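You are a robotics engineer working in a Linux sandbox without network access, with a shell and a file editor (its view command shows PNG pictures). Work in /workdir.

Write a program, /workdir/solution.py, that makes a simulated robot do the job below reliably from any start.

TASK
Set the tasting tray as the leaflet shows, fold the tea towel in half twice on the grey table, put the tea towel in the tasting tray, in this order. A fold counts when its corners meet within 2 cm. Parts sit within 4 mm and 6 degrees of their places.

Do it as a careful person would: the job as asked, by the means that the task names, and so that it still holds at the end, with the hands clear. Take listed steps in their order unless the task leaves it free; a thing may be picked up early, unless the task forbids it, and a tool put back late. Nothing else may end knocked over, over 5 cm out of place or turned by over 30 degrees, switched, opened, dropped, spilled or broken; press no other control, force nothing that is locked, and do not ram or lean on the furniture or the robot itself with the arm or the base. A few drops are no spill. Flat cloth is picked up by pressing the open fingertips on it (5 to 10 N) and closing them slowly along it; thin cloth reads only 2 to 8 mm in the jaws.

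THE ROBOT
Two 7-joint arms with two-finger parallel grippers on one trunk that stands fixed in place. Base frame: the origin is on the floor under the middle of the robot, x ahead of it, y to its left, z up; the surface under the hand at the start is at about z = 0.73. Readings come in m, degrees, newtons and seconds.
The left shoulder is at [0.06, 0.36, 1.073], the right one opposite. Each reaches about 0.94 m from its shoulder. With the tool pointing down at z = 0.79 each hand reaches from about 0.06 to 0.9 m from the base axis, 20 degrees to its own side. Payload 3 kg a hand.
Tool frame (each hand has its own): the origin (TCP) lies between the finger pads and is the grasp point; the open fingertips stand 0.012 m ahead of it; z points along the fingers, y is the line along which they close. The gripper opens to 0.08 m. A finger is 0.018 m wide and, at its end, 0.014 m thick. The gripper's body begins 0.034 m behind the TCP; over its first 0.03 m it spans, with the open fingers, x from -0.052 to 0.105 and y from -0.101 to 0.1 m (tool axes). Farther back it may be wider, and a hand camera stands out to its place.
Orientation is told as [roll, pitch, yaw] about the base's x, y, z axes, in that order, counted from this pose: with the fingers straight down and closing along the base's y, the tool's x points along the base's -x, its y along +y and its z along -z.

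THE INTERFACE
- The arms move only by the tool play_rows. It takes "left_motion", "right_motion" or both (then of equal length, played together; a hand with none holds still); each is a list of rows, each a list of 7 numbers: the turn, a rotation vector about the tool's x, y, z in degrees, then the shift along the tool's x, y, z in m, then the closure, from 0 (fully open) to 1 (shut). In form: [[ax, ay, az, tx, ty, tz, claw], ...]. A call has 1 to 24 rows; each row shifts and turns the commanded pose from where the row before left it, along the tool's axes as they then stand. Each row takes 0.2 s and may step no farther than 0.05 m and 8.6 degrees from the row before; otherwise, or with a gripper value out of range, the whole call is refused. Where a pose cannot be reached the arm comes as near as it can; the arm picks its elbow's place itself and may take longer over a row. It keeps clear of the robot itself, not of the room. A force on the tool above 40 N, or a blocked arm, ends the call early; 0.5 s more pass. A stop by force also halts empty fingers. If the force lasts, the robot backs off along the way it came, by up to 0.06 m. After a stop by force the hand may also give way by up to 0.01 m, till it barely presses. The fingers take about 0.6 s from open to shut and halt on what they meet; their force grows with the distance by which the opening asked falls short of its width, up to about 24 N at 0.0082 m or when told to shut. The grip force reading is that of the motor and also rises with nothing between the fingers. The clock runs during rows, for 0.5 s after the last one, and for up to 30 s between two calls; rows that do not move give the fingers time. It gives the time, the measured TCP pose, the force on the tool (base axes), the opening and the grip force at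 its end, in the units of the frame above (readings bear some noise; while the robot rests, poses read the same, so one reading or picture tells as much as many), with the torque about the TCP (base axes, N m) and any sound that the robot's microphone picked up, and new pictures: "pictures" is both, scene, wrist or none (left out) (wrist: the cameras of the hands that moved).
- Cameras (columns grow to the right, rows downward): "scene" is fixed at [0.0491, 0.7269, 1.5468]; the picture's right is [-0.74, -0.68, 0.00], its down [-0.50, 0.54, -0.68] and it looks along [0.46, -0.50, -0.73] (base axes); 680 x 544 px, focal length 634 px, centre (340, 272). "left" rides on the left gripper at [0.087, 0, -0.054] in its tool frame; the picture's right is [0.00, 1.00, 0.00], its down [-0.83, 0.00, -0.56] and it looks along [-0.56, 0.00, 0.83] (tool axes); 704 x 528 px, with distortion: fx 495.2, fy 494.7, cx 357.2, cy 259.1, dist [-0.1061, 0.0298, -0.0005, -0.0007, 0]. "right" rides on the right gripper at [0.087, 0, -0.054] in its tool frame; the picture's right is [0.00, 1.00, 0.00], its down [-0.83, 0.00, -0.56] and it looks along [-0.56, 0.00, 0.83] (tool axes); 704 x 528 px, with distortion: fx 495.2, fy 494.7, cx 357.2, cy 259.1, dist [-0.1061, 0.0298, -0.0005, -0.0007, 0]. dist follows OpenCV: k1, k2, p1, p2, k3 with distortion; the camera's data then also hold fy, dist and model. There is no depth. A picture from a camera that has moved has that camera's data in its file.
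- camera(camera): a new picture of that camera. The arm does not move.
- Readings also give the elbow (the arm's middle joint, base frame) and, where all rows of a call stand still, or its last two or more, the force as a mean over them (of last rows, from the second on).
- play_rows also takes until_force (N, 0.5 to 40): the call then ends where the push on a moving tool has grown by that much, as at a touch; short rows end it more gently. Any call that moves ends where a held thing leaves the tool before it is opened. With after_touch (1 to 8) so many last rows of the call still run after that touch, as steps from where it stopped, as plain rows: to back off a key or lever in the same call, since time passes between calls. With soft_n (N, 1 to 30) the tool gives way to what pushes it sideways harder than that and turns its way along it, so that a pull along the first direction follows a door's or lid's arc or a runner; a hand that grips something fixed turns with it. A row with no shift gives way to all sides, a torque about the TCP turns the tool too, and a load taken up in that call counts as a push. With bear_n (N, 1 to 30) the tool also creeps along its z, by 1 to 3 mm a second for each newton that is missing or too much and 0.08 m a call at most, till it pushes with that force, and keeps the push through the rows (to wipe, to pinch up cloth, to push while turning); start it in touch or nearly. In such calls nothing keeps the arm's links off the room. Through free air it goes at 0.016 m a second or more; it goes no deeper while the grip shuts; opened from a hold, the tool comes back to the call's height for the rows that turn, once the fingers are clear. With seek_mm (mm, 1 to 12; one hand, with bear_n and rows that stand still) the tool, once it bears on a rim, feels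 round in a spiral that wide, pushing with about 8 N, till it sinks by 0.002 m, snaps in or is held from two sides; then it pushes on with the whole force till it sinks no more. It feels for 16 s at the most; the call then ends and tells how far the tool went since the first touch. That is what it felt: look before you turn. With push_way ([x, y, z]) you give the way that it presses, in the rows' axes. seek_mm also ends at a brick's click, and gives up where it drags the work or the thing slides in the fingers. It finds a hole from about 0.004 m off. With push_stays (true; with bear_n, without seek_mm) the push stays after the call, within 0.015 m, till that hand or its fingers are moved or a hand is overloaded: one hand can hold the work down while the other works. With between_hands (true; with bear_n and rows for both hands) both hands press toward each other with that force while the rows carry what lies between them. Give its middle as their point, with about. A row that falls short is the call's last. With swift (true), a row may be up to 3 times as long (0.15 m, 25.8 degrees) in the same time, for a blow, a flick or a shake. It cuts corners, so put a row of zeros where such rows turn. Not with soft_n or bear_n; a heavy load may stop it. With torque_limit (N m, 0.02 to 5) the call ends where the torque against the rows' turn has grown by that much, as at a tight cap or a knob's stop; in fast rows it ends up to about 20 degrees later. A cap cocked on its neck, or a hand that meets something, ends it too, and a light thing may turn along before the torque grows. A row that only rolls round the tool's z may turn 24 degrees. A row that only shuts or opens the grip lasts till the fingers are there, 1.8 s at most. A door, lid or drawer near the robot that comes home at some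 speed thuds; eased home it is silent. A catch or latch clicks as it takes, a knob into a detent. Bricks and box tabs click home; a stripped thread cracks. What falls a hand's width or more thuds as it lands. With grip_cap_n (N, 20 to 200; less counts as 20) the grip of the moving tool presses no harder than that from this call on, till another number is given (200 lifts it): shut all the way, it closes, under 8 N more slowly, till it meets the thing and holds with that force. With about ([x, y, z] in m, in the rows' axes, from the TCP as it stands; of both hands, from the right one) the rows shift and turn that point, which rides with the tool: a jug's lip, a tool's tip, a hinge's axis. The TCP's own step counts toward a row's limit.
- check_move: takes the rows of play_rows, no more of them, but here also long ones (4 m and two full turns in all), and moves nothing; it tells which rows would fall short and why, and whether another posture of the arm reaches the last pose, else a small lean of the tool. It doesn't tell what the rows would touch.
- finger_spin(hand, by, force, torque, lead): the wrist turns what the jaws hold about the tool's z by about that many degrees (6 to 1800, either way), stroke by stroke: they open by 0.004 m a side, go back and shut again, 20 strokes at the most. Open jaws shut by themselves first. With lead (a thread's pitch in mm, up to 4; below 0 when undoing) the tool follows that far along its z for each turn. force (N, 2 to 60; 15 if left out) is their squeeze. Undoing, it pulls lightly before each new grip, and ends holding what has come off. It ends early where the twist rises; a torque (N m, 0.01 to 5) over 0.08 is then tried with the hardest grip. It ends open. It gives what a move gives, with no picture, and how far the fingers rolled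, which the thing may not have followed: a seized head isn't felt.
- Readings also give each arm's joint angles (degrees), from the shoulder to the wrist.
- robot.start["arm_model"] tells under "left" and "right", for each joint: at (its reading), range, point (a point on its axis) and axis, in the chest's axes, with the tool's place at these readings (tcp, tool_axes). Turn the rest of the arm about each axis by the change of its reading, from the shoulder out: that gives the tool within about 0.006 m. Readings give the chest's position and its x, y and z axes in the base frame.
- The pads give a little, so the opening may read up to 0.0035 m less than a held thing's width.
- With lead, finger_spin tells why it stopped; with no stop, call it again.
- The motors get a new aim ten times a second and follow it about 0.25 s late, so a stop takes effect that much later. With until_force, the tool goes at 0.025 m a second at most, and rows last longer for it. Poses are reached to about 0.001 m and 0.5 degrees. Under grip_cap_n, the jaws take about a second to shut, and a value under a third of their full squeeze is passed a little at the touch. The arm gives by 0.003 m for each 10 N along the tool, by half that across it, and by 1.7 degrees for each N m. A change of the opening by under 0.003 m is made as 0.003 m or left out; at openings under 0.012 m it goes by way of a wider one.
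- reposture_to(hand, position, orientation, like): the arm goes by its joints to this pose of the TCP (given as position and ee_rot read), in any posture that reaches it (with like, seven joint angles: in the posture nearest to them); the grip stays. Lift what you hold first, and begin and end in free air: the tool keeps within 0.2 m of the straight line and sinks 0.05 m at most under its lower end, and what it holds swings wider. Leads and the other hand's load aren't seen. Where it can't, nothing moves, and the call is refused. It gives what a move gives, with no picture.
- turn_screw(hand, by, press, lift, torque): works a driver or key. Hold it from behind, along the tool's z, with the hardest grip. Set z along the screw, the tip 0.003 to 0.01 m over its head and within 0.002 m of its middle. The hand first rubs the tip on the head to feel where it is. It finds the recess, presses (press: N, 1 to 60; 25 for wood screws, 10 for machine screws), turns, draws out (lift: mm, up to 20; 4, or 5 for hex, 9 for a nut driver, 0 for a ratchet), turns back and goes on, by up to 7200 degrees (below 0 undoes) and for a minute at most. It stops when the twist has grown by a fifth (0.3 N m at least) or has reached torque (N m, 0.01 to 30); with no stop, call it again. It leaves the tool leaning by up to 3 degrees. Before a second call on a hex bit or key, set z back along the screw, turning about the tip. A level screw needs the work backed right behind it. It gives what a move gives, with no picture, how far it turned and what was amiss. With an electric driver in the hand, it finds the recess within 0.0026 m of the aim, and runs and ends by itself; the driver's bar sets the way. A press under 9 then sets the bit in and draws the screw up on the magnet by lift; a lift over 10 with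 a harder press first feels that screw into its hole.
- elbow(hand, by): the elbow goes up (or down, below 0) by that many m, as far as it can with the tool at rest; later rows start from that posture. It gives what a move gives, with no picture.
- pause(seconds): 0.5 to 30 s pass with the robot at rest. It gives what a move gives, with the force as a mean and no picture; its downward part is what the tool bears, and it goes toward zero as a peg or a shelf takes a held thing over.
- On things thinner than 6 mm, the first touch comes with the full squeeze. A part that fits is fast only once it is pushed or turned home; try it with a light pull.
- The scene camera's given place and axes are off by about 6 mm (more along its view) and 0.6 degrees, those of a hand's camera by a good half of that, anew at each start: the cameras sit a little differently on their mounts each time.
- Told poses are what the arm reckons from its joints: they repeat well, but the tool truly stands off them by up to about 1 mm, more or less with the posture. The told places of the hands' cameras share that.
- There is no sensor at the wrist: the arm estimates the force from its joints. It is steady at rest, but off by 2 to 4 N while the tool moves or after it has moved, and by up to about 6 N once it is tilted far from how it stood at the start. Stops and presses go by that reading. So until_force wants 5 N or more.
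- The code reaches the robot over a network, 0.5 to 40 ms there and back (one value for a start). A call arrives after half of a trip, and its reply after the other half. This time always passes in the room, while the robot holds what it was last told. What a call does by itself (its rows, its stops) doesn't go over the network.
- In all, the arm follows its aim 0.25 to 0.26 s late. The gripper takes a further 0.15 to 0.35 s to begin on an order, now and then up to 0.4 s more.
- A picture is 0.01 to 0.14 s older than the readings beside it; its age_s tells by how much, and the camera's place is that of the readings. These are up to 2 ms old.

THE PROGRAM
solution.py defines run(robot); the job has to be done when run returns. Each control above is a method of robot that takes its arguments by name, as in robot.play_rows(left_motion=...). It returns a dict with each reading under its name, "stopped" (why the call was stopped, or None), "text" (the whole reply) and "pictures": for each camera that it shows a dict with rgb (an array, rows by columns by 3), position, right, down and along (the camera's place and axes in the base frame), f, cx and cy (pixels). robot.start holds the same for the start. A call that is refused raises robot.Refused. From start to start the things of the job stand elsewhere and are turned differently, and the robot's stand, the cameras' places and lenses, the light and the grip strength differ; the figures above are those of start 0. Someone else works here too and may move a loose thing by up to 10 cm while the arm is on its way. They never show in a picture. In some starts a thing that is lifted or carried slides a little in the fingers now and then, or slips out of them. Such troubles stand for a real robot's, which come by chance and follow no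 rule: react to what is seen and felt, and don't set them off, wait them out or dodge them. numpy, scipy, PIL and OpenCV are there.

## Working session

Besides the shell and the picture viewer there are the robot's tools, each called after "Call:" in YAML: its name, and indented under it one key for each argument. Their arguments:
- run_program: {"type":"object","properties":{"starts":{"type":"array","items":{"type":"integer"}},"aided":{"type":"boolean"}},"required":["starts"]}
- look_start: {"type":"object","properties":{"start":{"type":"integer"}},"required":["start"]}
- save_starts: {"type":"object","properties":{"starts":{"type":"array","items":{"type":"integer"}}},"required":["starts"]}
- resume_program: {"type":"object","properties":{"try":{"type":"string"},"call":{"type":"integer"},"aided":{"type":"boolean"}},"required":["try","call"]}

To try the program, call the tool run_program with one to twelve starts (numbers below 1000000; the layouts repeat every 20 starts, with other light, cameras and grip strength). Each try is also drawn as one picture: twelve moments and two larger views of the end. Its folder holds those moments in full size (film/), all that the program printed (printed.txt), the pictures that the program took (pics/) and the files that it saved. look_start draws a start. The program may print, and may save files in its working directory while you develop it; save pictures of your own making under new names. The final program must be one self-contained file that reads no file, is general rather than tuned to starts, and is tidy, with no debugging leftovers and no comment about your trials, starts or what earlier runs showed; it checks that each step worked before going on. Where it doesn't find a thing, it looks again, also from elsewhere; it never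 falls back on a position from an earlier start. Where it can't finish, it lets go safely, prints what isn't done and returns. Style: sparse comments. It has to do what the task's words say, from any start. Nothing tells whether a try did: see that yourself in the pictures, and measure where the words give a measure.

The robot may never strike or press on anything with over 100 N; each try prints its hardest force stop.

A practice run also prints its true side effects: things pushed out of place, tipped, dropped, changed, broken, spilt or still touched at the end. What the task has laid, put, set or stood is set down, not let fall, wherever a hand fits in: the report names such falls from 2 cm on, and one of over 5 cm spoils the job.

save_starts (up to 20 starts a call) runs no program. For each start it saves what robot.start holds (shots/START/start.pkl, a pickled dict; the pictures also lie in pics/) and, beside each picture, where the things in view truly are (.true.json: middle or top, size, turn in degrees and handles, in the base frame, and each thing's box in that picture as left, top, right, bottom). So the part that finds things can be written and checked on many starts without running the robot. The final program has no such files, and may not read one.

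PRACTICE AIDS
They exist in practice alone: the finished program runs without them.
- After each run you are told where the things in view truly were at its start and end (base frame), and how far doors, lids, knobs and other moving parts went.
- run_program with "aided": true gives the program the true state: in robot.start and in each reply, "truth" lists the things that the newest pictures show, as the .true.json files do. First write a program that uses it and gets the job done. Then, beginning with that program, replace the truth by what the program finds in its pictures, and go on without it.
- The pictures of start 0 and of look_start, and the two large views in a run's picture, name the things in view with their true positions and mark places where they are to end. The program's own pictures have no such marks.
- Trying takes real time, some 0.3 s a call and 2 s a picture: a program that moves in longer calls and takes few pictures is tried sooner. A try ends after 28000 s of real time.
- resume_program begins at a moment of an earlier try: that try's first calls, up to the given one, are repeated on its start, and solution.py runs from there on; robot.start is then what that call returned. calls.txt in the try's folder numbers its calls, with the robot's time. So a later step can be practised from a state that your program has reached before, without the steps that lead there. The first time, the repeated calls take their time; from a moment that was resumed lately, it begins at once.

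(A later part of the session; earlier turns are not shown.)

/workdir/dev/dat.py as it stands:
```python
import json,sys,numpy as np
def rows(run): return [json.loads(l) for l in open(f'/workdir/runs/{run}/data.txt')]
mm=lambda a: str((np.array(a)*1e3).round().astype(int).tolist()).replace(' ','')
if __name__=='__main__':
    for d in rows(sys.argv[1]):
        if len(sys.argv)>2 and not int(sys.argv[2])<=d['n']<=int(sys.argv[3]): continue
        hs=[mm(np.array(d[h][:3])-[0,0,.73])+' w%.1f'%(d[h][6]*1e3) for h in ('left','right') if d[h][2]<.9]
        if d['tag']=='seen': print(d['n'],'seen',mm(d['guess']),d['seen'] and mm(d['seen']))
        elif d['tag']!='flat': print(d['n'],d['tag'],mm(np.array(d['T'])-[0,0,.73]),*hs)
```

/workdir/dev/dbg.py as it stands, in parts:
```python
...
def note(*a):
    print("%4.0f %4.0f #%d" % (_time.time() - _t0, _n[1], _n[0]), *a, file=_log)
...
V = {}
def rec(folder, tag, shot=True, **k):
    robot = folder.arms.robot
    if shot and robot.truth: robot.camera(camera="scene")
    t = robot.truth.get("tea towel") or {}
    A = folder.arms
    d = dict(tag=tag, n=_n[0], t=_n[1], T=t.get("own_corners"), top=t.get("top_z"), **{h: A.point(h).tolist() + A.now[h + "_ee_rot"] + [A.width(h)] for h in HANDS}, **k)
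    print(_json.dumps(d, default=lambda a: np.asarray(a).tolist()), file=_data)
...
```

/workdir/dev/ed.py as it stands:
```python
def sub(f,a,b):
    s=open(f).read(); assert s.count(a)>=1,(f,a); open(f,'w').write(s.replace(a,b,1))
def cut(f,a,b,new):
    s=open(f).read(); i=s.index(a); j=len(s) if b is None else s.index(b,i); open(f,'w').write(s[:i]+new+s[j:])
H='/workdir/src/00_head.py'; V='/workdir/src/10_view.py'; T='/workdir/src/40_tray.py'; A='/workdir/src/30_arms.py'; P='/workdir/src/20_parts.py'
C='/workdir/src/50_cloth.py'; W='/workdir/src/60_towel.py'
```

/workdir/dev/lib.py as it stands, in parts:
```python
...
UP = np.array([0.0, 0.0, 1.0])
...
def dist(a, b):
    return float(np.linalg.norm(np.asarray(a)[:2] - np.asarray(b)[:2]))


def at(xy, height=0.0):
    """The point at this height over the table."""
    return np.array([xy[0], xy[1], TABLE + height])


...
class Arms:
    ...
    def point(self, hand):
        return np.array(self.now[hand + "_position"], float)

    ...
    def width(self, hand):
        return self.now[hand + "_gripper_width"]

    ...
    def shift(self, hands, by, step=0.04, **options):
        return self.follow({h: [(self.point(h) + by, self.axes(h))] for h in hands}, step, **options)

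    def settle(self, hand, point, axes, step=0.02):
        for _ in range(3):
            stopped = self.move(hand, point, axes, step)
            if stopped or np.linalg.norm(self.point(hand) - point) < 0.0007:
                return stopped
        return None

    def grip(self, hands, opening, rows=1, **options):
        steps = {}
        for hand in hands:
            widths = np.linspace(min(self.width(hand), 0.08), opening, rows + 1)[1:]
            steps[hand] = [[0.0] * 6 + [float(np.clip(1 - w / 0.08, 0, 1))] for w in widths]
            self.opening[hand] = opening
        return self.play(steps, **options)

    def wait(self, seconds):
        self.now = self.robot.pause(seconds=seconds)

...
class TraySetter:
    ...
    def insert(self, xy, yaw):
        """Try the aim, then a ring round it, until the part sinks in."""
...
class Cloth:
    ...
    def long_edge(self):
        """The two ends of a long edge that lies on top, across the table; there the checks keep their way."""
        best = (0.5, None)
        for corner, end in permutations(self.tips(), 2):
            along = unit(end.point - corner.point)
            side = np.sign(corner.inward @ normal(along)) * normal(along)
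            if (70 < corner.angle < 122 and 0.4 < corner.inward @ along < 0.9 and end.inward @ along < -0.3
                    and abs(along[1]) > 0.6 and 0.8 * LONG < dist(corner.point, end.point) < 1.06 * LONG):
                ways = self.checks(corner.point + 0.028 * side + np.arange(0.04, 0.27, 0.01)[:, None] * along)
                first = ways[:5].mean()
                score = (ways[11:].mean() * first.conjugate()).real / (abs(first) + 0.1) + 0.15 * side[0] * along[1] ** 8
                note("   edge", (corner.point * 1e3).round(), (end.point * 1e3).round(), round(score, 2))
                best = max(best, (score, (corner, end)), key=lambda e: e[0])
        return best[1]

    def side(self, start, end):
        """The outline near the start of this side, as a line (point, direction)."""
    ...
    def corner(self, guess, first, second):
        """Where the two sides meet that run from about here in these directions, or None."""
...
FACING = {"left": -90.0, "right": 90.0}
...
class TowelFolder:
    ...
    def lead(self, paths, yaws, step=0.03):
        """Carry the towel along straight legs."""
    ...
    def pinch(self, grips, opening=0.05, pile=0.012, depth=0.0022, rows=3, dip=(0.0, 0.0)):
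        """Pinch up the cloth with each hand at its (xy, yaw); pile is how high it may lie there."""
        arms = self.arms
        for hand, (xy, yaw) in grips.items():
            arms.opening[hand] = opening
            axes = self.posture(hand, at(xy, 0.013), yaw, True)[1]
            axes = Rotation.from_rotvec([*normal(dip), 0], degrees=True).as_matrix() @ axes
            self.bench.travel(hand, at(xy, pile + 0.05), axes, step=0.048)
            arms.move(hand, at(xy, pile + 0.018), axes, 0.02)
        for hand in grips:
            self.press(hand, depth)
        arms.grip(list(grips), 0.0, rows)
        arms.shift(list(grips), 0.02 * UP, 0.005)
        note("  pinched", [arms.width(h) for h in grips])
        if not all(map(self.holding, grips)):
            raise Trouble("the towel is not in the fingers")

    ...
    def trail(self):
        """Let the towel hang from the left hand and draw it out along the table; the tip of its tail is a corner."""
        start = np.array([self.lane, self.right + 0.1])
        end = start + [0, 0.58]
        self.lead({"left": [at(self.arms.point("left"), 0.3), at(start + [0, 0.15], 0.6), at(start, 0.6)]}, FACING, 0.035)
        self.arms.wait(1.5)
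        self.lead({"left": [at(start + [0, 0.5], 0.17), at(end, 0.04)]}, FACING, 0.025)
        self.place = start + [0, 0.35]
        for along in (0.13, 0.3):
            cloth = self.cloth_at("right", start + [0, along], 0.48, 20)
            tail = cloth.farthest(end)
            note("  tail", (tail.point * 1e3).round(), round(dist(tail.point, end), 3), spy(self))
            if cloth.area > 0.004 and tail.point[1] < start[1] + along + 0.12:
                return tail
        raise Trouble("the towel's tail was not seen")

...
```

View /workdir/view/a.png

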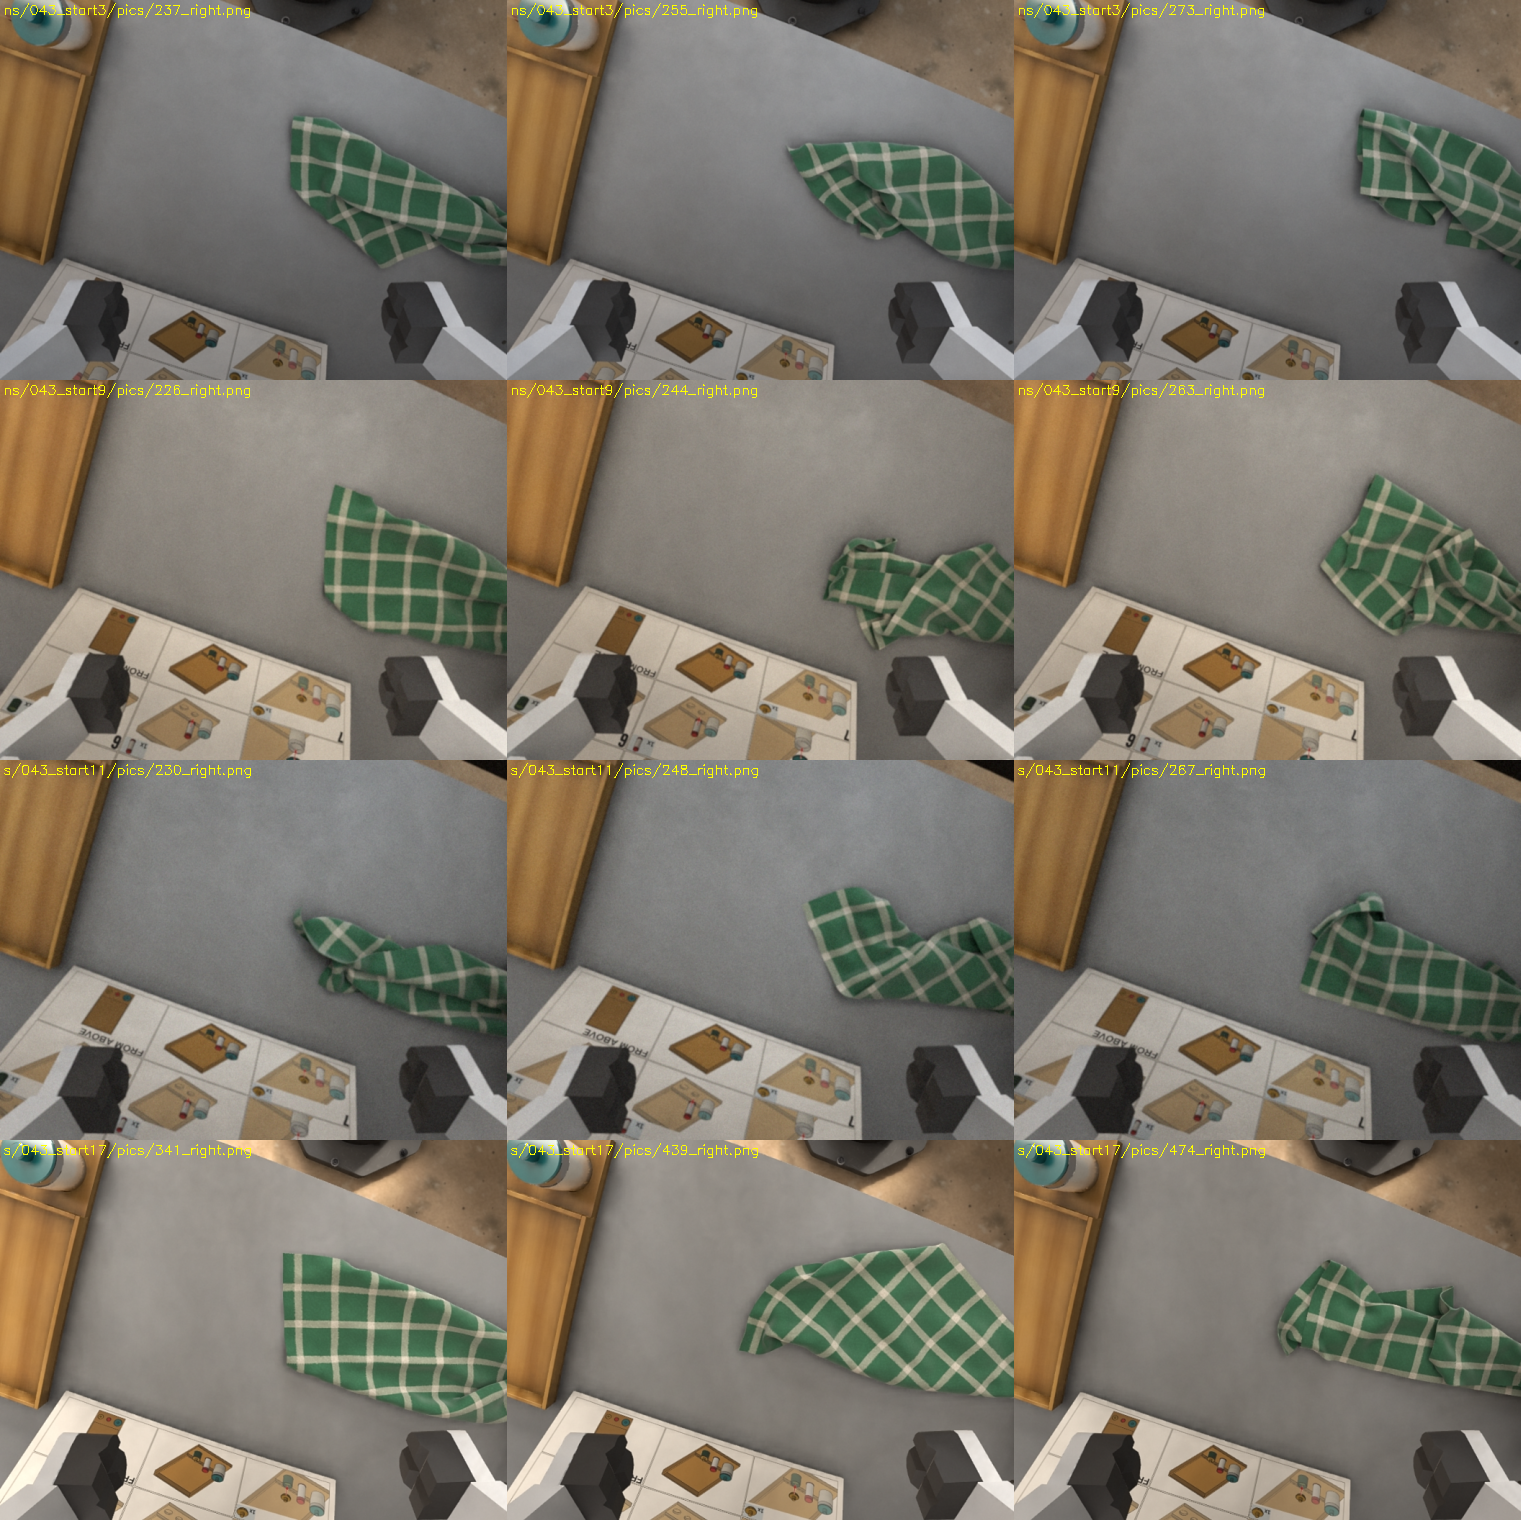

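```bash
cd /workdir; for s in 11 9 16 17 3; do echo "== $s"; grep -n '40 N\|above\|over 40\|force' runs/043_start$s/trace.txt | grep -v "until_force" | cut -c1-260 | head -6; done; grep '^#3\(0[6-9]\|1[01]\|2[1-3]\) ' runs/043_start11/trace.txt | cut -c1-330
```

```text
== 11
255:#255 361.6 play_rows L[3 [0. 0. 0.] c1.00] p[0.2583 0.4429 0.7463] r[-0.6 24.7 21.1] f[-2.8 -1.6  1.1] w0.0151 g0 {} stopped in row 2 (left hand): the force on the tool passed its limit at 40 N (the readings are from after the stop); the commanded pose is 
256:#256 363.1 play_rows L[5 [  8.4  -0.2 -18.2] c1.00] p[0.2582 0.4429 0.7652] r[-0.3 24.5 21.2] f[-1.2 -0.1 -1.9] w0.0027 g27 {}  stops so far: 1, the hardest at 40 N
257:#257 368.7 play_rows L[24 [-130.1  -65.8 -309.8] c1.00] p[0.3126 0.3321 1.1137] r[ -3.   -1.6 -89.9] f[-0.1  0.2  0.2] w0.0026 g26 {}  stops so far: 1, the hardest at 40 N
258:#258 372.9 play_rows L[18 [-439.2  139.5 -207.5] c1.00] p[ 0.4532 -0.1067  1.3312] r[  5.   -8.8 -90.3] f[-0.2  0.5 -1. ] w0.0026 g27 {}  stops so far: 1, the hardest at 40 N
259:#259 374.9 pause {'seconds': 1.5}  stops so far: 1, the hardest at 40 N
260:#260 380.5 play_rows L[24 [436.5  -5.1 358. ] c1.00] p[0.4542 0.3207 0.9611] r[ -0.1   0.  -90.3] f[-1.9  0.2 -0.4] w0.0026 g27 {}  stops so far: 1, the hardest at 40 N
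== 9
281:#281 435.4 play_rows L[1 [-1.4  0.   1.7] c0.38] p[0.2993 0.3761 0.7452] r[  0.   40.1 -94.4] f[1.5 1.6 8.3] w0.0501 g0 {}  stops so far: 1, the hardest at 40 N
283:#283 438.6 play_rows R[1 [0.  0.  2.2] c0.38] p[ 0.2754 -0.0546  0.7441] r[-0.3 -0.5 85.8] f[-0.6  0.1  7.7] w0.0498 g0 {}  stops so far: 1, the hardest at 40 N
284:#284 445.7 play_rows L[3 [0. 0. 0.] c1.00] p[0.299  0.376  0.7455] r[  0.1  40.1 -94.4] f[ 1.3  1.5 -0.5] w0.0034 g42 R[3 [0. 0. 0.] c1.00] p[ 0.2747 -0.0537  0.7452] r[ 0.1 -0.3 85.9] f[-1.2  2.4 11.1] w0.0073 g8 {}  stops so far: 1, the hardest at 40 N
285:#285 447.2 play_rows L[5 [ 12.9   0.  -15.3] c1.00] p[0.2995 0.3757 0.7653] r[  0.   40.1 -94.4] f[ 3.1  1.6 -1.8] w0.0031 g42 R[5 [ -0.1   0.  -20. ] c1.00] p[ 0.2749 -0.0552  0.7617] r[ 0.1 -0.2 85.9] f[-0.1  0.8 -0.5] w0.0034 g42 {}  stops so far: 1, th
286:#286 449.2 play_rows L[7 [ 30.5 -17.6 -69.2] c1.00] p[0.2989 0.3758 0.8455] r[-30.1   0.1 -94.3] f[-0.7 -0.6 -2.2] w0.0031 g42 R[7 [ -0.2   0.1 -80. ] c1.00] p[ 0.2747 -0.055   0.8418] r[ 0.1 -0.2 85.8] f[-0.4  1.5  0.2] w0.0034 g42 {}  stops so far: 1, th
287:#287 452.1 play_rows L[12 [  70.5  163.6 -257.8] c1.00] p[0.505  0.4415 1.0802] r[  0.   -0.1 -90.3] f[ 0.6 -0.5 -1.8] w0.0031 g42 R[12 [-121.5 -227.3 -238.2] c1.00] p[0.5038 0.0607 1.0809] r[-0.2  0.  89.9] f[-1.6  0.   1.2] w0.0034 g42 {}  stops so far: 
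== 16
286:#286 419.2 play_rows L[3 [0. 0. 0.] c1.00] p[0.5266 0.3503 0.7454] r[  0.9   0.1 -88.8] f[1.9 1.6 2.6] w0.0331 g0 R[3 [0. 0. 0.] c1.00] p[ 0.5246 -0.081   0.7424] r[ 0.2  0.  91.1] f[-0.9 -0.6  5.1] w0.0445 g0 {} stopped in row 1 (right hand): the force on
287:#287 420.7 play_rows L[5 [  0.    0.3 -20. ] c1.00] p[0.5268 0.3502 0.7649] r[  0.9   0.2 -88.8] f[ 0.7  1.5 -1. ] w0.0045 g10 R[5 [  0.    0.1 -20. ] c1.00] p[ 0.5246 -0.0818  0.7619] r[ 0.   0.  91.1] f[ 1.1 -0.9 -1.6] w0.0030 g33 {}  stops so far: 1, th
288:#288 421.8 play_rows L[3 [  0.2   0.8 -80. ] c1.00] p[0.5263 0.35   0.8445] r[  0.2  -0.1 -88.9] f[-0.1  2.3 -0.7] w0.0045 g10 R[3 [  0.   0. -80.] c1.00] p[ 0.5244 -0.082   0.8421] r[ 0.1  0.  91.1] f[ 2.1  0.5 -0.5] w0.0030 g33 {}  stops so far: 1, the h
289:#289 424.4 play_rows L[10 [ -32.8   87.8 -235.4] c1.00] p[0.6155 0.3179 1.0802] r[ -0.1   0.2 -89.8] f[ 2.2  2.1 -0.7] w0.0045 g10 R[10 [ -19.4  -89.6 -237.9] c1.00] p[ 0.6138 -0.0615  1.0806] r[ 0.   0.  90.3] f[ 1.2 -0.5 -1.7] w0.0030 g32 {}  stops so fa
291:#291 434.7 play_rows L[24 [-60.3 -72.2 303.1] c1.00] p[0.5642 0.3569 0.7686] r[  0.1   0.  -90.2] f[2.4 0.1 1.9] w0.0045 g11 R[24 [ 58.6  78.8 305.5] c1.00] p[ 0.5647 -0.1022  0.769 ] r[ 0.2 -0.2 89.8] f[ 1.4 -0.9  0.2] w0.0030 g33 {}  stops so far: 1, the
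292:#292 435.4 play_rows L[1 [  0.  -21.   18.7] c1.00] p[0.5433 0.3563 0.7513] r[  0.1   0.  -90.2] f[2.9 1.3 2.2] w0.0046 g11 R[1 [ 0.  21.  18.7] c1.00] p[ 0.5433 -0.1014  0.7498] r[ 0.2 -0.2 89.8] f[ 0.6 -0.8  0. ] w0.0030 g33 {}  stops so far: 1, the hard
== 17
107:#107 134.8 play_rows R[3 [0.1 0.2 7. ] c1.00] p[ 0.5072 -0.3961  0.8061] r[0.1 0.7 0. ] f[2.2 0.4 0.6] w0.0572 g38 {} stopped in row 3 (right hand): the force on the tool passed its limit at 44 N (the readings are from after the stop); the commanded pose i
514:#514 859.0 play_rows L[3 [0. 0. 0.] c1.00] p[0.5646 0.2962 0.7441] r[  -0.2   -0.2 -109.9] f[ 0.1  2.7 -1.1] w0.0328 g0 R[3 [0. 0. 0.] c1.00] p[ 0.4482 -0.0895  0.7422] r[ 0.   0.1 70.3] f[-0.8 -0.4  0.9] w0.0331 g0 {} stopped in row 1 (right hand): the fo
== 3
357:#357 604.8 play_rows L[3 [0. 0. 0.] c1.00] p[0.6009 0.2664 0.7448] r[  -0.3    0.1 -123. ] f[ 0.3 -0.1  1.3] w0.0132 g0 R[3 [0. 0. 0.] c1.00] p[ 0.3989 -0.0584  0.7424] r[ 0.1  0.  56.5] f[-3.1 -2.4  3.3] w0.0168 g0 {} stopped in row 2 (right hand): the fo
358:#358 606.3 play_rows L[5 [  0.   -0.1 -20. ] c1.00] p[0.6007 0.266  0.7643] r[  -0.3    0.1 -123. ] f[ 0.4 -0.9  0.3] w0.0026 g34 R[5 [ -0.   0. -20.] c1.00] p[ 0.3991 -0.0585  0.7629] r[ 0.1 -0.3 56.4] f[ 2.   0.3 -0.2] w0.0026 g35 {}  stops so far: 1, th
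359:#359 607.5 play_rows L[3 [  0.1  -0.3 -80. ] c1.00] p[0.6014 0.2664 0.8444] r[  -0.4    0.  -123. ] f[ 0.4  0.3 -0.4] w0.0026 g34 R[3 [ -0.3   0.1 -80. ] c1.00] p[ 0.3995 -0.0582  0.8426] r[ 0.   0.  56.4] f[-1.7  1.9 -2.1] w0.0026 g34 {}  stops so far: 1,
360:#360 610.0 play_rows L[10 [   8.3  -82.8 -235.4] c1.00] p[0.5185 0.2905 1.08  ] r[  0.2  -0.3 -90.1] f[ 0.8 -0.7  0.4] w0.0026 g34 R[10 [ -11.4 -117.6 -237.4] c1.00] p[ 0.5203 -0.0676  1.0798] r[ 0.1 -0.1 89.8] f[-0.4  0.3 -0.4] w0.0026 g34 {}  stops so fa
362:#362 618.8 play_rows L[24 [-35.3 -61.  311.6] c1.00] p[0.4577 0.3154 0.7679] r[  0.2   0.1 -89.8] f[ 0.4 -3.3  1.4] w0.0026 g34 R[24 [ 30.5  67.5 309.4] c1.00] p[ 0.4566 -0.0939  0.7687] r[-0.1  0.  89.9] f[ 0.   0.8 -2.2] w0.0026 g34 {}  stops so far: 1, 
363:#363 619.5 play_rows L[1 [  0.  -21.   18.7] c1.00] p[0.4373 0.3153 0.7493] r[  0.2   0.1 -89.8] f[ 0.1 -1.7  1.8] w0.0026 g34 R[1 [ 0.  21.  18.7] c1.00] p[ 0.4358 -0.0932  0.7497] r[-0.1 -0.1 89.9] f[-1.1  0.7 -0.8] w0.0026 g34 {}  stops so far: 1, the h
#306 484.4 play_rows L[10 [13.3  0.1 37.2] c0.38] p[0.2684 0.4541 0.7455] r[  0.9 -19.7 -91.4] f[-1.1 -0.4  1. ] w0.0502 g0 {'until_force': 8} stopped in row 9 (left hand): the force on the tool changed by as much as was asked; the commanded pose now lies on the row's line, as far along as the tool got stops so far: 2, the harde
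#307 485.1 play_rows L[1 [ 0.7 -0.   2.1] c0.38] p[0.269  0.454  0.7456] r[  1.  -19.7 -91.4] f[-1.  -4.2 13.7] w0.0502 g0 {}  stops so far: 2, the hardest at 40 N
#308 485.7 play_rows R[10 [ 0.1  0.1 39.4] c0.38] p[0.262  0.0601 0.7728] r[-0.1  0.  88.6] f[ 2.8 -1.8  1.7] w0.0503 g0 {'until_force': 8} stopped in row 1 (left hand): the force on the tool passed its limit at 40 N (the readings are from after the stop); the commanded pose is now the measured one stops so far: 3, the hardest a
#309 486.2 play_rows R[1 [0.  0.  2.2] c0.38] p[0.2609 0.0609 0.7732] r[ 0.  -0.1 88.8] f[0.  1.7 1.2] w0.0503 g0 {} stopped in row 1 (left hand): the force on the tool passed its limit at 40 N (the readings are from after the stop); the commanded pose is now the measured one stops so far: 4, the hardest at 40 N
#310 489.8 play_rows L[3 [0. 0. 0.] c1.00] p[0.2687 0.4548 0.7472] r[  1.  -19.5 -91.5] f[-2.2 -0.2  0.6] w0.0027 g27 R[3 [0. 0. 0.] c1.00] p[0.2612 0.0606 0.7732] r[-0.1 -0.1 88.7] f[1.9 0.1 1.4] w0.0000 g20 {} stopped in row 3 (left hand): the force on the tool passed its limit at 40 N (the readings are from after the stop); t
#311 492.1 play_rows L[5 [ -6.7   0.3 -18.8] c1.00] p[0.2686 0.4553 0.7671] r[  1.1 -19.6 -91.5] f[ 0.1 -0.6 -2.6] w0.0027 g28 R[5 [ -0.  -0. -20.] c1.00] p[0.2615 0.0599 0.7927] r[-0.1 -0.1 88.7] f[-0.2  0.   1.1] w0.0000 g20 {}  stops so far: 5, the hardest at 40 N
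#321 511.7 play_rows L[13 [165.7  51.1 400.3] c0.38] p[0.2596 0.4505 0.805 ] r[ -0.1 -20.3 -89.7] f[-1.2  1.  -1.4] w0.0496 g0 {}  stops so far: 5, the hardest at 40 N
#322 512.6 play_rows L[2 [13.4 -0.  29.2] c0.38] p[0.2593 0.4538 0.772 ] r[  0.2 -20.2 -89.9] f[-1.   0.4 -1. ] w0.0496 g0 {}  stops so far: 5, the hardest at 40 N
#323 515.6 play_rows R[13 [-181.6  416.4  294.9] c0.38] p[0.2811 0.0076 0.8366] r[-0.6  0.2 80.6] f[ 2.  -1.7  1.8] w0.0500 g0 {}  right hand out of reach, approached as far as the arm can: row 12 (row 12: the arm would meet the other arm; short by 0.018 m and 3.0 degrees) stops so far: 5, the hardest at 40 N
```

```bash
cd /workdir; grep -n "def slopes" -A6 src/10_view.py; grep -n "class Grid" -A28 src/10_view.py; python3 dev/dat.py 043_start13 319 420; python3 dev/dat.py 043_start3 370 393
```

```text
102:def slopes(image):
103-    return cv2.Sobel(image, -1, 0, 1, scale=0.125), cv2.Sobel(image, -1, 1, 0, scale=0.125)
104-
105-
106-def edge_field(log, valid, spread):
107-    """Edge direction as a doubled angle, of length near 1 on a clear edge."""
108-    a, b = slopes(log)
73:class Grid:
74-    """A level raster; rows run along x and columns along y."""
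75-
76-    def __init__(self, low, high, cell):
77-        self.low, self.cell = np.array(low[:2], float), cell
78-        self.shape = tuple(int(n) + 1 for n in (np.array(high[:2]) - self.low) / cell)
79-
80-    @classmethod
81-    def around(cls, middle, reach, cell):
82-        return cls(np.array(middle[:2]) - reach, np.array(middle[:2]) + reach, cell)
83-
84-    def points(self, height=0.0):
85-        xy = self.xy(np.moveaxis(np.indices(self.shape), 0, -1))
86-        return np.dstack([xy, np.full(self.shape, TABLE + height)])
87-
88-    def xy(self, index):
89-        return self.low + np.asarray(index) * self.cell
90-
91-    def index(self, xy):
92-        return (np.asarray(xy)[..., :2] - self.low) / self.cell
93-
94-    def read(self, image, xy):
95-        return sample(image.astype(np.float32), self.index(xy)[..., ::-1])
96-
97-
98-def blur(image, sigma):
99-    return cv2.GaussianBlur(image.astype(np.float32), (0, 0), sigma)
100-
101-
319 look [[409,318,1],[672,301,15],[666,-139,4],[386,-117,14]]
330 held [[420,316,21],[658,297,15],[645,-142,4],[396,-115,33]] [420,304,34] w3.0 [397,-109,32] w3.0
332 sight [[584,306,67],[658,295,16],[648,-142,4],[575,-129,80]] [584,294,79] w3.0 [575,-123,79] w3.0
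333 seen [679,306] [666,296]
334 seen [669,-138] [650,-136]
336 flipped [[615,294,9],[663,294,14],[649,-141,2],[599,-131,23]] [615,281,22] w3.0 [600,-124,22] w3.0
342 look [[644,297,30],[661,294,16],[651,-140,1],[639,-126,20]]
349 held [[635,308,57],[648,313,18],[647,-113,1],[634,-99,20]] [596,281,32] w3.3
351 sight [[605,-44,138],[621,-1,93],[647,-113,1],[632,-98,22]] [585,-43,115] w3.3
352 seen [654,-141] [642,-114]
354 flipped [[589,-62,52],[608,-26,25],[647,-114,1],[593,-103,14]] [571,-69,28] w3.3
359 look [[593,-152,6],[626,-123,5],[647,-114,1],[591,-106,5]]
369 look [[586,-160,5],[620,-130,4],[640,-122,1],[584,-114,6]]
379 look [[577,-169,4],[611,-140,3],[631,-132,1],[575,-124,5]]
389 look [[574,-176,3],[608,-147,2],[628,-138,1],[572,-131,6]]
399 look [[571,-180,3],[606,-149,2],[626,-143,1],[570,-135,6]]
407 held [[566,-190,37],[596,-174,34],[624,-167,1],[570,-158,11]] [559,-154,35] w3.3
412 laid [[752,-427,30],[730,-390,39],[636,-262,1],[583,-277,6]] [718,-436,34] w3.0
418 look [[741,-415,11],[716,-385,17],[636,-262,1],[583,-277,6]]
370 look [[663,354,1],[377,321,7],[393,-104,1],[673,-92,5]]
381 held [[645,350,1],[391,307,50],[413,-102,20],[646,-96,5]] [395,312,34] w2.0 [414,-92,32] w3.3
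383 sight [[645,349,1],[567,329,95],[577,-94,67],[646,-96,5]] [570,334,79] w2.0 [578,-85,79] w3.3
384 seen [664,354] [645,352]
385 seen [673,-92] [648,-99]
387 flipped [[639,346,5],[591,329,39],[597,-99,10],[647,-96,5]] [595,334,23] w2.0 [597,-90,22] w3.3
393 look [[661,340,1],[578,330,11],[608,-91,3],[647,-96,5]]
```

```bash
cd /workdir
python3 - <<'E'
import sys; sys.path.insert(0,'dev')
from ed import *
sub(W,'''        arms.grip(list(grips), 0.0, rows)
        arms.shift(list(grips), 0.02 * UP, 0.005)''','''        for _ in range(3):
            if not arms.grip(list(grips), 0.0, rows):
                break
            note("  halted", [arms.width(h) for h in grips])
        arms.shift(list(grips), 0.02 * UP, 0.005)''')
sub(W,'''        start = np.array([self.lane, self.right + 0.1])
        end = start + [0, 0.58]
        self.lead({"left": [at(self.arms.point("left"), 0.3), at(start + [0, 0.15], 0.6), at(start, 0.6)]}, FACING, 0.035)
        self.arms.wait(1.5)
        self.lead({"left": [at(start + [0, 0.5], 0.17), at(end, 0.04)]}, FACING, 0.025)
        self.place = start + [0, 0.35]
        for along in (0.13, 0.3):''','''        start = np.array([self.lane, self.right + 0.07])
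        end = start + [0, 0.66]
        self.lead({"left": [at(self.arms.point("left"), 0.3), at(start + [0, 0.15], 0.58), at(start, 0.58)]}, FACING, 0.045)
        self.arms.wait(1.0)
        rec(self, "hang")
        arc = ((0.16, 0.52), (0.36, 0.43), (0.5, 0.31), (0.6, 0.17), (0.66, 0.04))
        self.lead({"left": [at(start + [0, run], height) for run, height in arc]}, FACING, V["trail"])
        self.place = start + [0, 0.42]
        for along in (0.2, 0.36):''')
sub(C,'''                score = (ways[11:].mean() * first.conjugate()).real / (abs(first) + 0.1) + 0.15 * side[0] * along[1] ** 8
                note("   edge", (corner.point * 1e3).round(), (end.point * 1e3).round(), round(score, 2))''','''                parallel = (first / complex(*along) ** 4).real / (abs(first) + 0.02)
                score = (ways[11:].mean() * first.conjugate()).real / (abs(first) + 0.1) + 0.15 * side[0] * along[1] ** 8
                note("   edge", (corner.point * 1e3).round(), (end.point * 1e3).round(), round(score, 2), round(parallel, 2), round(corner.angle), round(end.angle), round(dist(corner.point, end.point), 3))''')
E
./mk; python3 dev/t6.py 043_start3@255,276,296,348 043_start16@256,277,319,350 043_start13@219,240 043_start9@275,296,316,437 043_start17@320,340,380,413  2>&1 | cut -c1-100
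```

```text
   edge [636. 268.] [ 455. -122.] 0.56 0.69 95 103 0.431
   edge [378. 308.] [ 375. -101.] 0.66 0.82 94 64 0.41
   edge [378. 308.] [ 455. -122.] 0.47 0.9 94 103 0.438
043_start3@255 area 0.0834 True [419.6 262.3 434.7  95.2] rag 37.8
   edge [404. -94.] [394. 352.] 0.66 0.09 89 62 0.446
   edge [ 535. -141.] [657. 279.] 0.39 0.9 99 99 0.437
   edge [657. 279.] [ 535. -141.] 0.49 0.96 99 99 0.437
043_start3@276 area 0.0905 True [433.6 277.4 435.8 144.3] rag 16.6
   edge [ 395. -108.] [396. 348.] 0.65 0.25 112 58 0.457
   edge [ 541. -152.] [657. 269.] 0.45 0.96 97 99 0.437
   edge [657. 269.] [ 541. -152.] 0.48 0.97 99 97 0.437
043_start3@296 area 0.0929 True [453.8 271.5 434.8 162.1] rag 18.0
   edge [592.  82.] [392. 435.] 0.22 0.75 99 80 0.406
   edge [622. 270.] [392. -78.] 0.56 0.95 96 52 0.417
043_start3@348 area 0.0644 True [523.2 278.6 200.2 252.2] rag 52.6
   edge [745.  73.] [533. 365.] 0.51 0.92 97 111 0.361
   edge [749. 236.] [511. -73.] 0.47 0.68 110 80 0.389
   edge [533. 365.] [511. -73.] 0.61 -0.63 111 80 0.438
043_start16@256 area 0.0721 True [446.7 240.5 180.6 279. ] rag 48.8
   edge [743.  58.] [508. 361.] 0.53 0.92 95 105 0.383
   edge [731. 254.] [ 516. -100.] 0.06 0.88 114 48 0.414
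   edge [508. 361.] [ 516. -100.] 0.6 -0.56 105 48 0.461
043_start16@277 area 0.0724 True [466.7 234.3 211.4 283.3] rag 54.4
   edge [520. -66.] [480. 296.] 0.78 0.97 82 126 0.364
   edge [807. -48.] [726. 326.] 0.29 0.81 87 119 0.382
   edge [726. 326.] [807. -48.] 0.35 0.95 119 87 0.382
043_start16@319 area 0.1050 True [376.7 256.7 385.4 288.9] rag 18.8
   edge [738.  71.] [490. 352.] 0.1 0.97 103 90 0.374
   edge [490. 352.] [ 512. -103.] -0.1 0.84 90 63 0.456
   edge [490. 352.] [738.  71.] 0.47 0.34 90 103 0.374
043_start16@350 area 0.0698 True [466.9 228.7 215.4 283.6] rag 42.1
   edge [650.  -9.] [414. 362.] 0.58 0.96 98 84 0.439
   edge [580. 210.] [ 396. -144.] 0.41 -0.46 112 37 0.4
   edge [414. 362.] [650.  -9.] 0.5 0.9 84 98 0.439
043_start13@219 area 0.0660 True [490.1 225.2 245.7 274.3] rag 37.1
   edge [ 420. -132.] [358. 305.] 0.83 0.96 90 91 0.441
   edge [704. -99.] [637. 330.] 0.45 0.95 97 97 0.434
   edge [637. 330.] [704. -99.] 0.45 0.97 97 97 0.434
   edge [358. 305.] [ 420. -132.] 0.82 0.97 91 90 0.441
043_start13@240 area 0.1257 True [447.9 284.3 435.7 291.9] rag 17.5
   edge [256. -65.] [290. 394.] 0.61 -0.96 81 73 0.461
   edge [499.  49.] [290. 394.] 0.47 0.95 103 73 0.404
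   edge [491. 250.] [256. -65.] 0.07 0.97 93 81 0.394
   edge [290. 394.] [256. -65.] 0.15 0.43 73 81 0.461
043_start9@275 area 0.0733 True [484.5 250.4 205.4 280.3] rag 61.7
   edge [518. 134.] [305. 487.] 0.52 0.96 101 66 0.412
   edge [516. 342.] [278.  -1.] 0.01 0.97 92 71 0.417
043_start9@296 area 0.0734 True [494.9 257.1 215.8 279.9] rag 60.3
   edge [577.  64.] [531. 500.] 0.4 0.94 98 84 0.439
   edge [531. 500.] [577.  64.] 0.46 0.92 84 98 0.439
043_start9@316 area 0.1196 True [389.9 236.2 426.6 287.5] rag 38.1
043_start9@437 area 0.0663 True [521.1  48.2 429.1 275.5] rag 30.7
   edge [686.  38.] [452. 366.] 0.58 0.97 102 80 0.402
   edge [686.  38.] [420. 329.] 0.55 0.86 102 118 0.395
   edge [452. 366.] [686.  38.] 0.55 0.85 80 102 0.402
   edge [420. 329.] [686.  38.] 0.45 0.97 118 102 0.395
043_start17@320 area 0.0705 True [470.5 187.2 245.7 288.3] rag 36.8
   edge [ 455. -101.] [412. 286.] 0.81 0.92 92 92 0.39
   edge [412. 286.] [ 455. -101.] 0.75 0.96 92 92 0.39
043_start17@340 area 0.1173 True [390.2 266.8 396.7 290.9] rag 37.6
   edge [ 443. -108.] [415. 314.] 0.79 0.92 96 94 0.422
   edge [ 731. -101.] [693. 320.] 0.47 0.95 91 126 0.422
   edge [415. 314.] [ 443. -108.] 0.81 0.97 94 96 0.422
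043_start17@380 area 0.1254 True [433.5 272.2 440.6 283.7] rag 14.1
   edge [622. -34.] [431. 331.] 0.01 0.9 102 76 0.412
043_start17@413 area 0.0729 True [509.2 252.  239.9 239.1] rag 31.4
```

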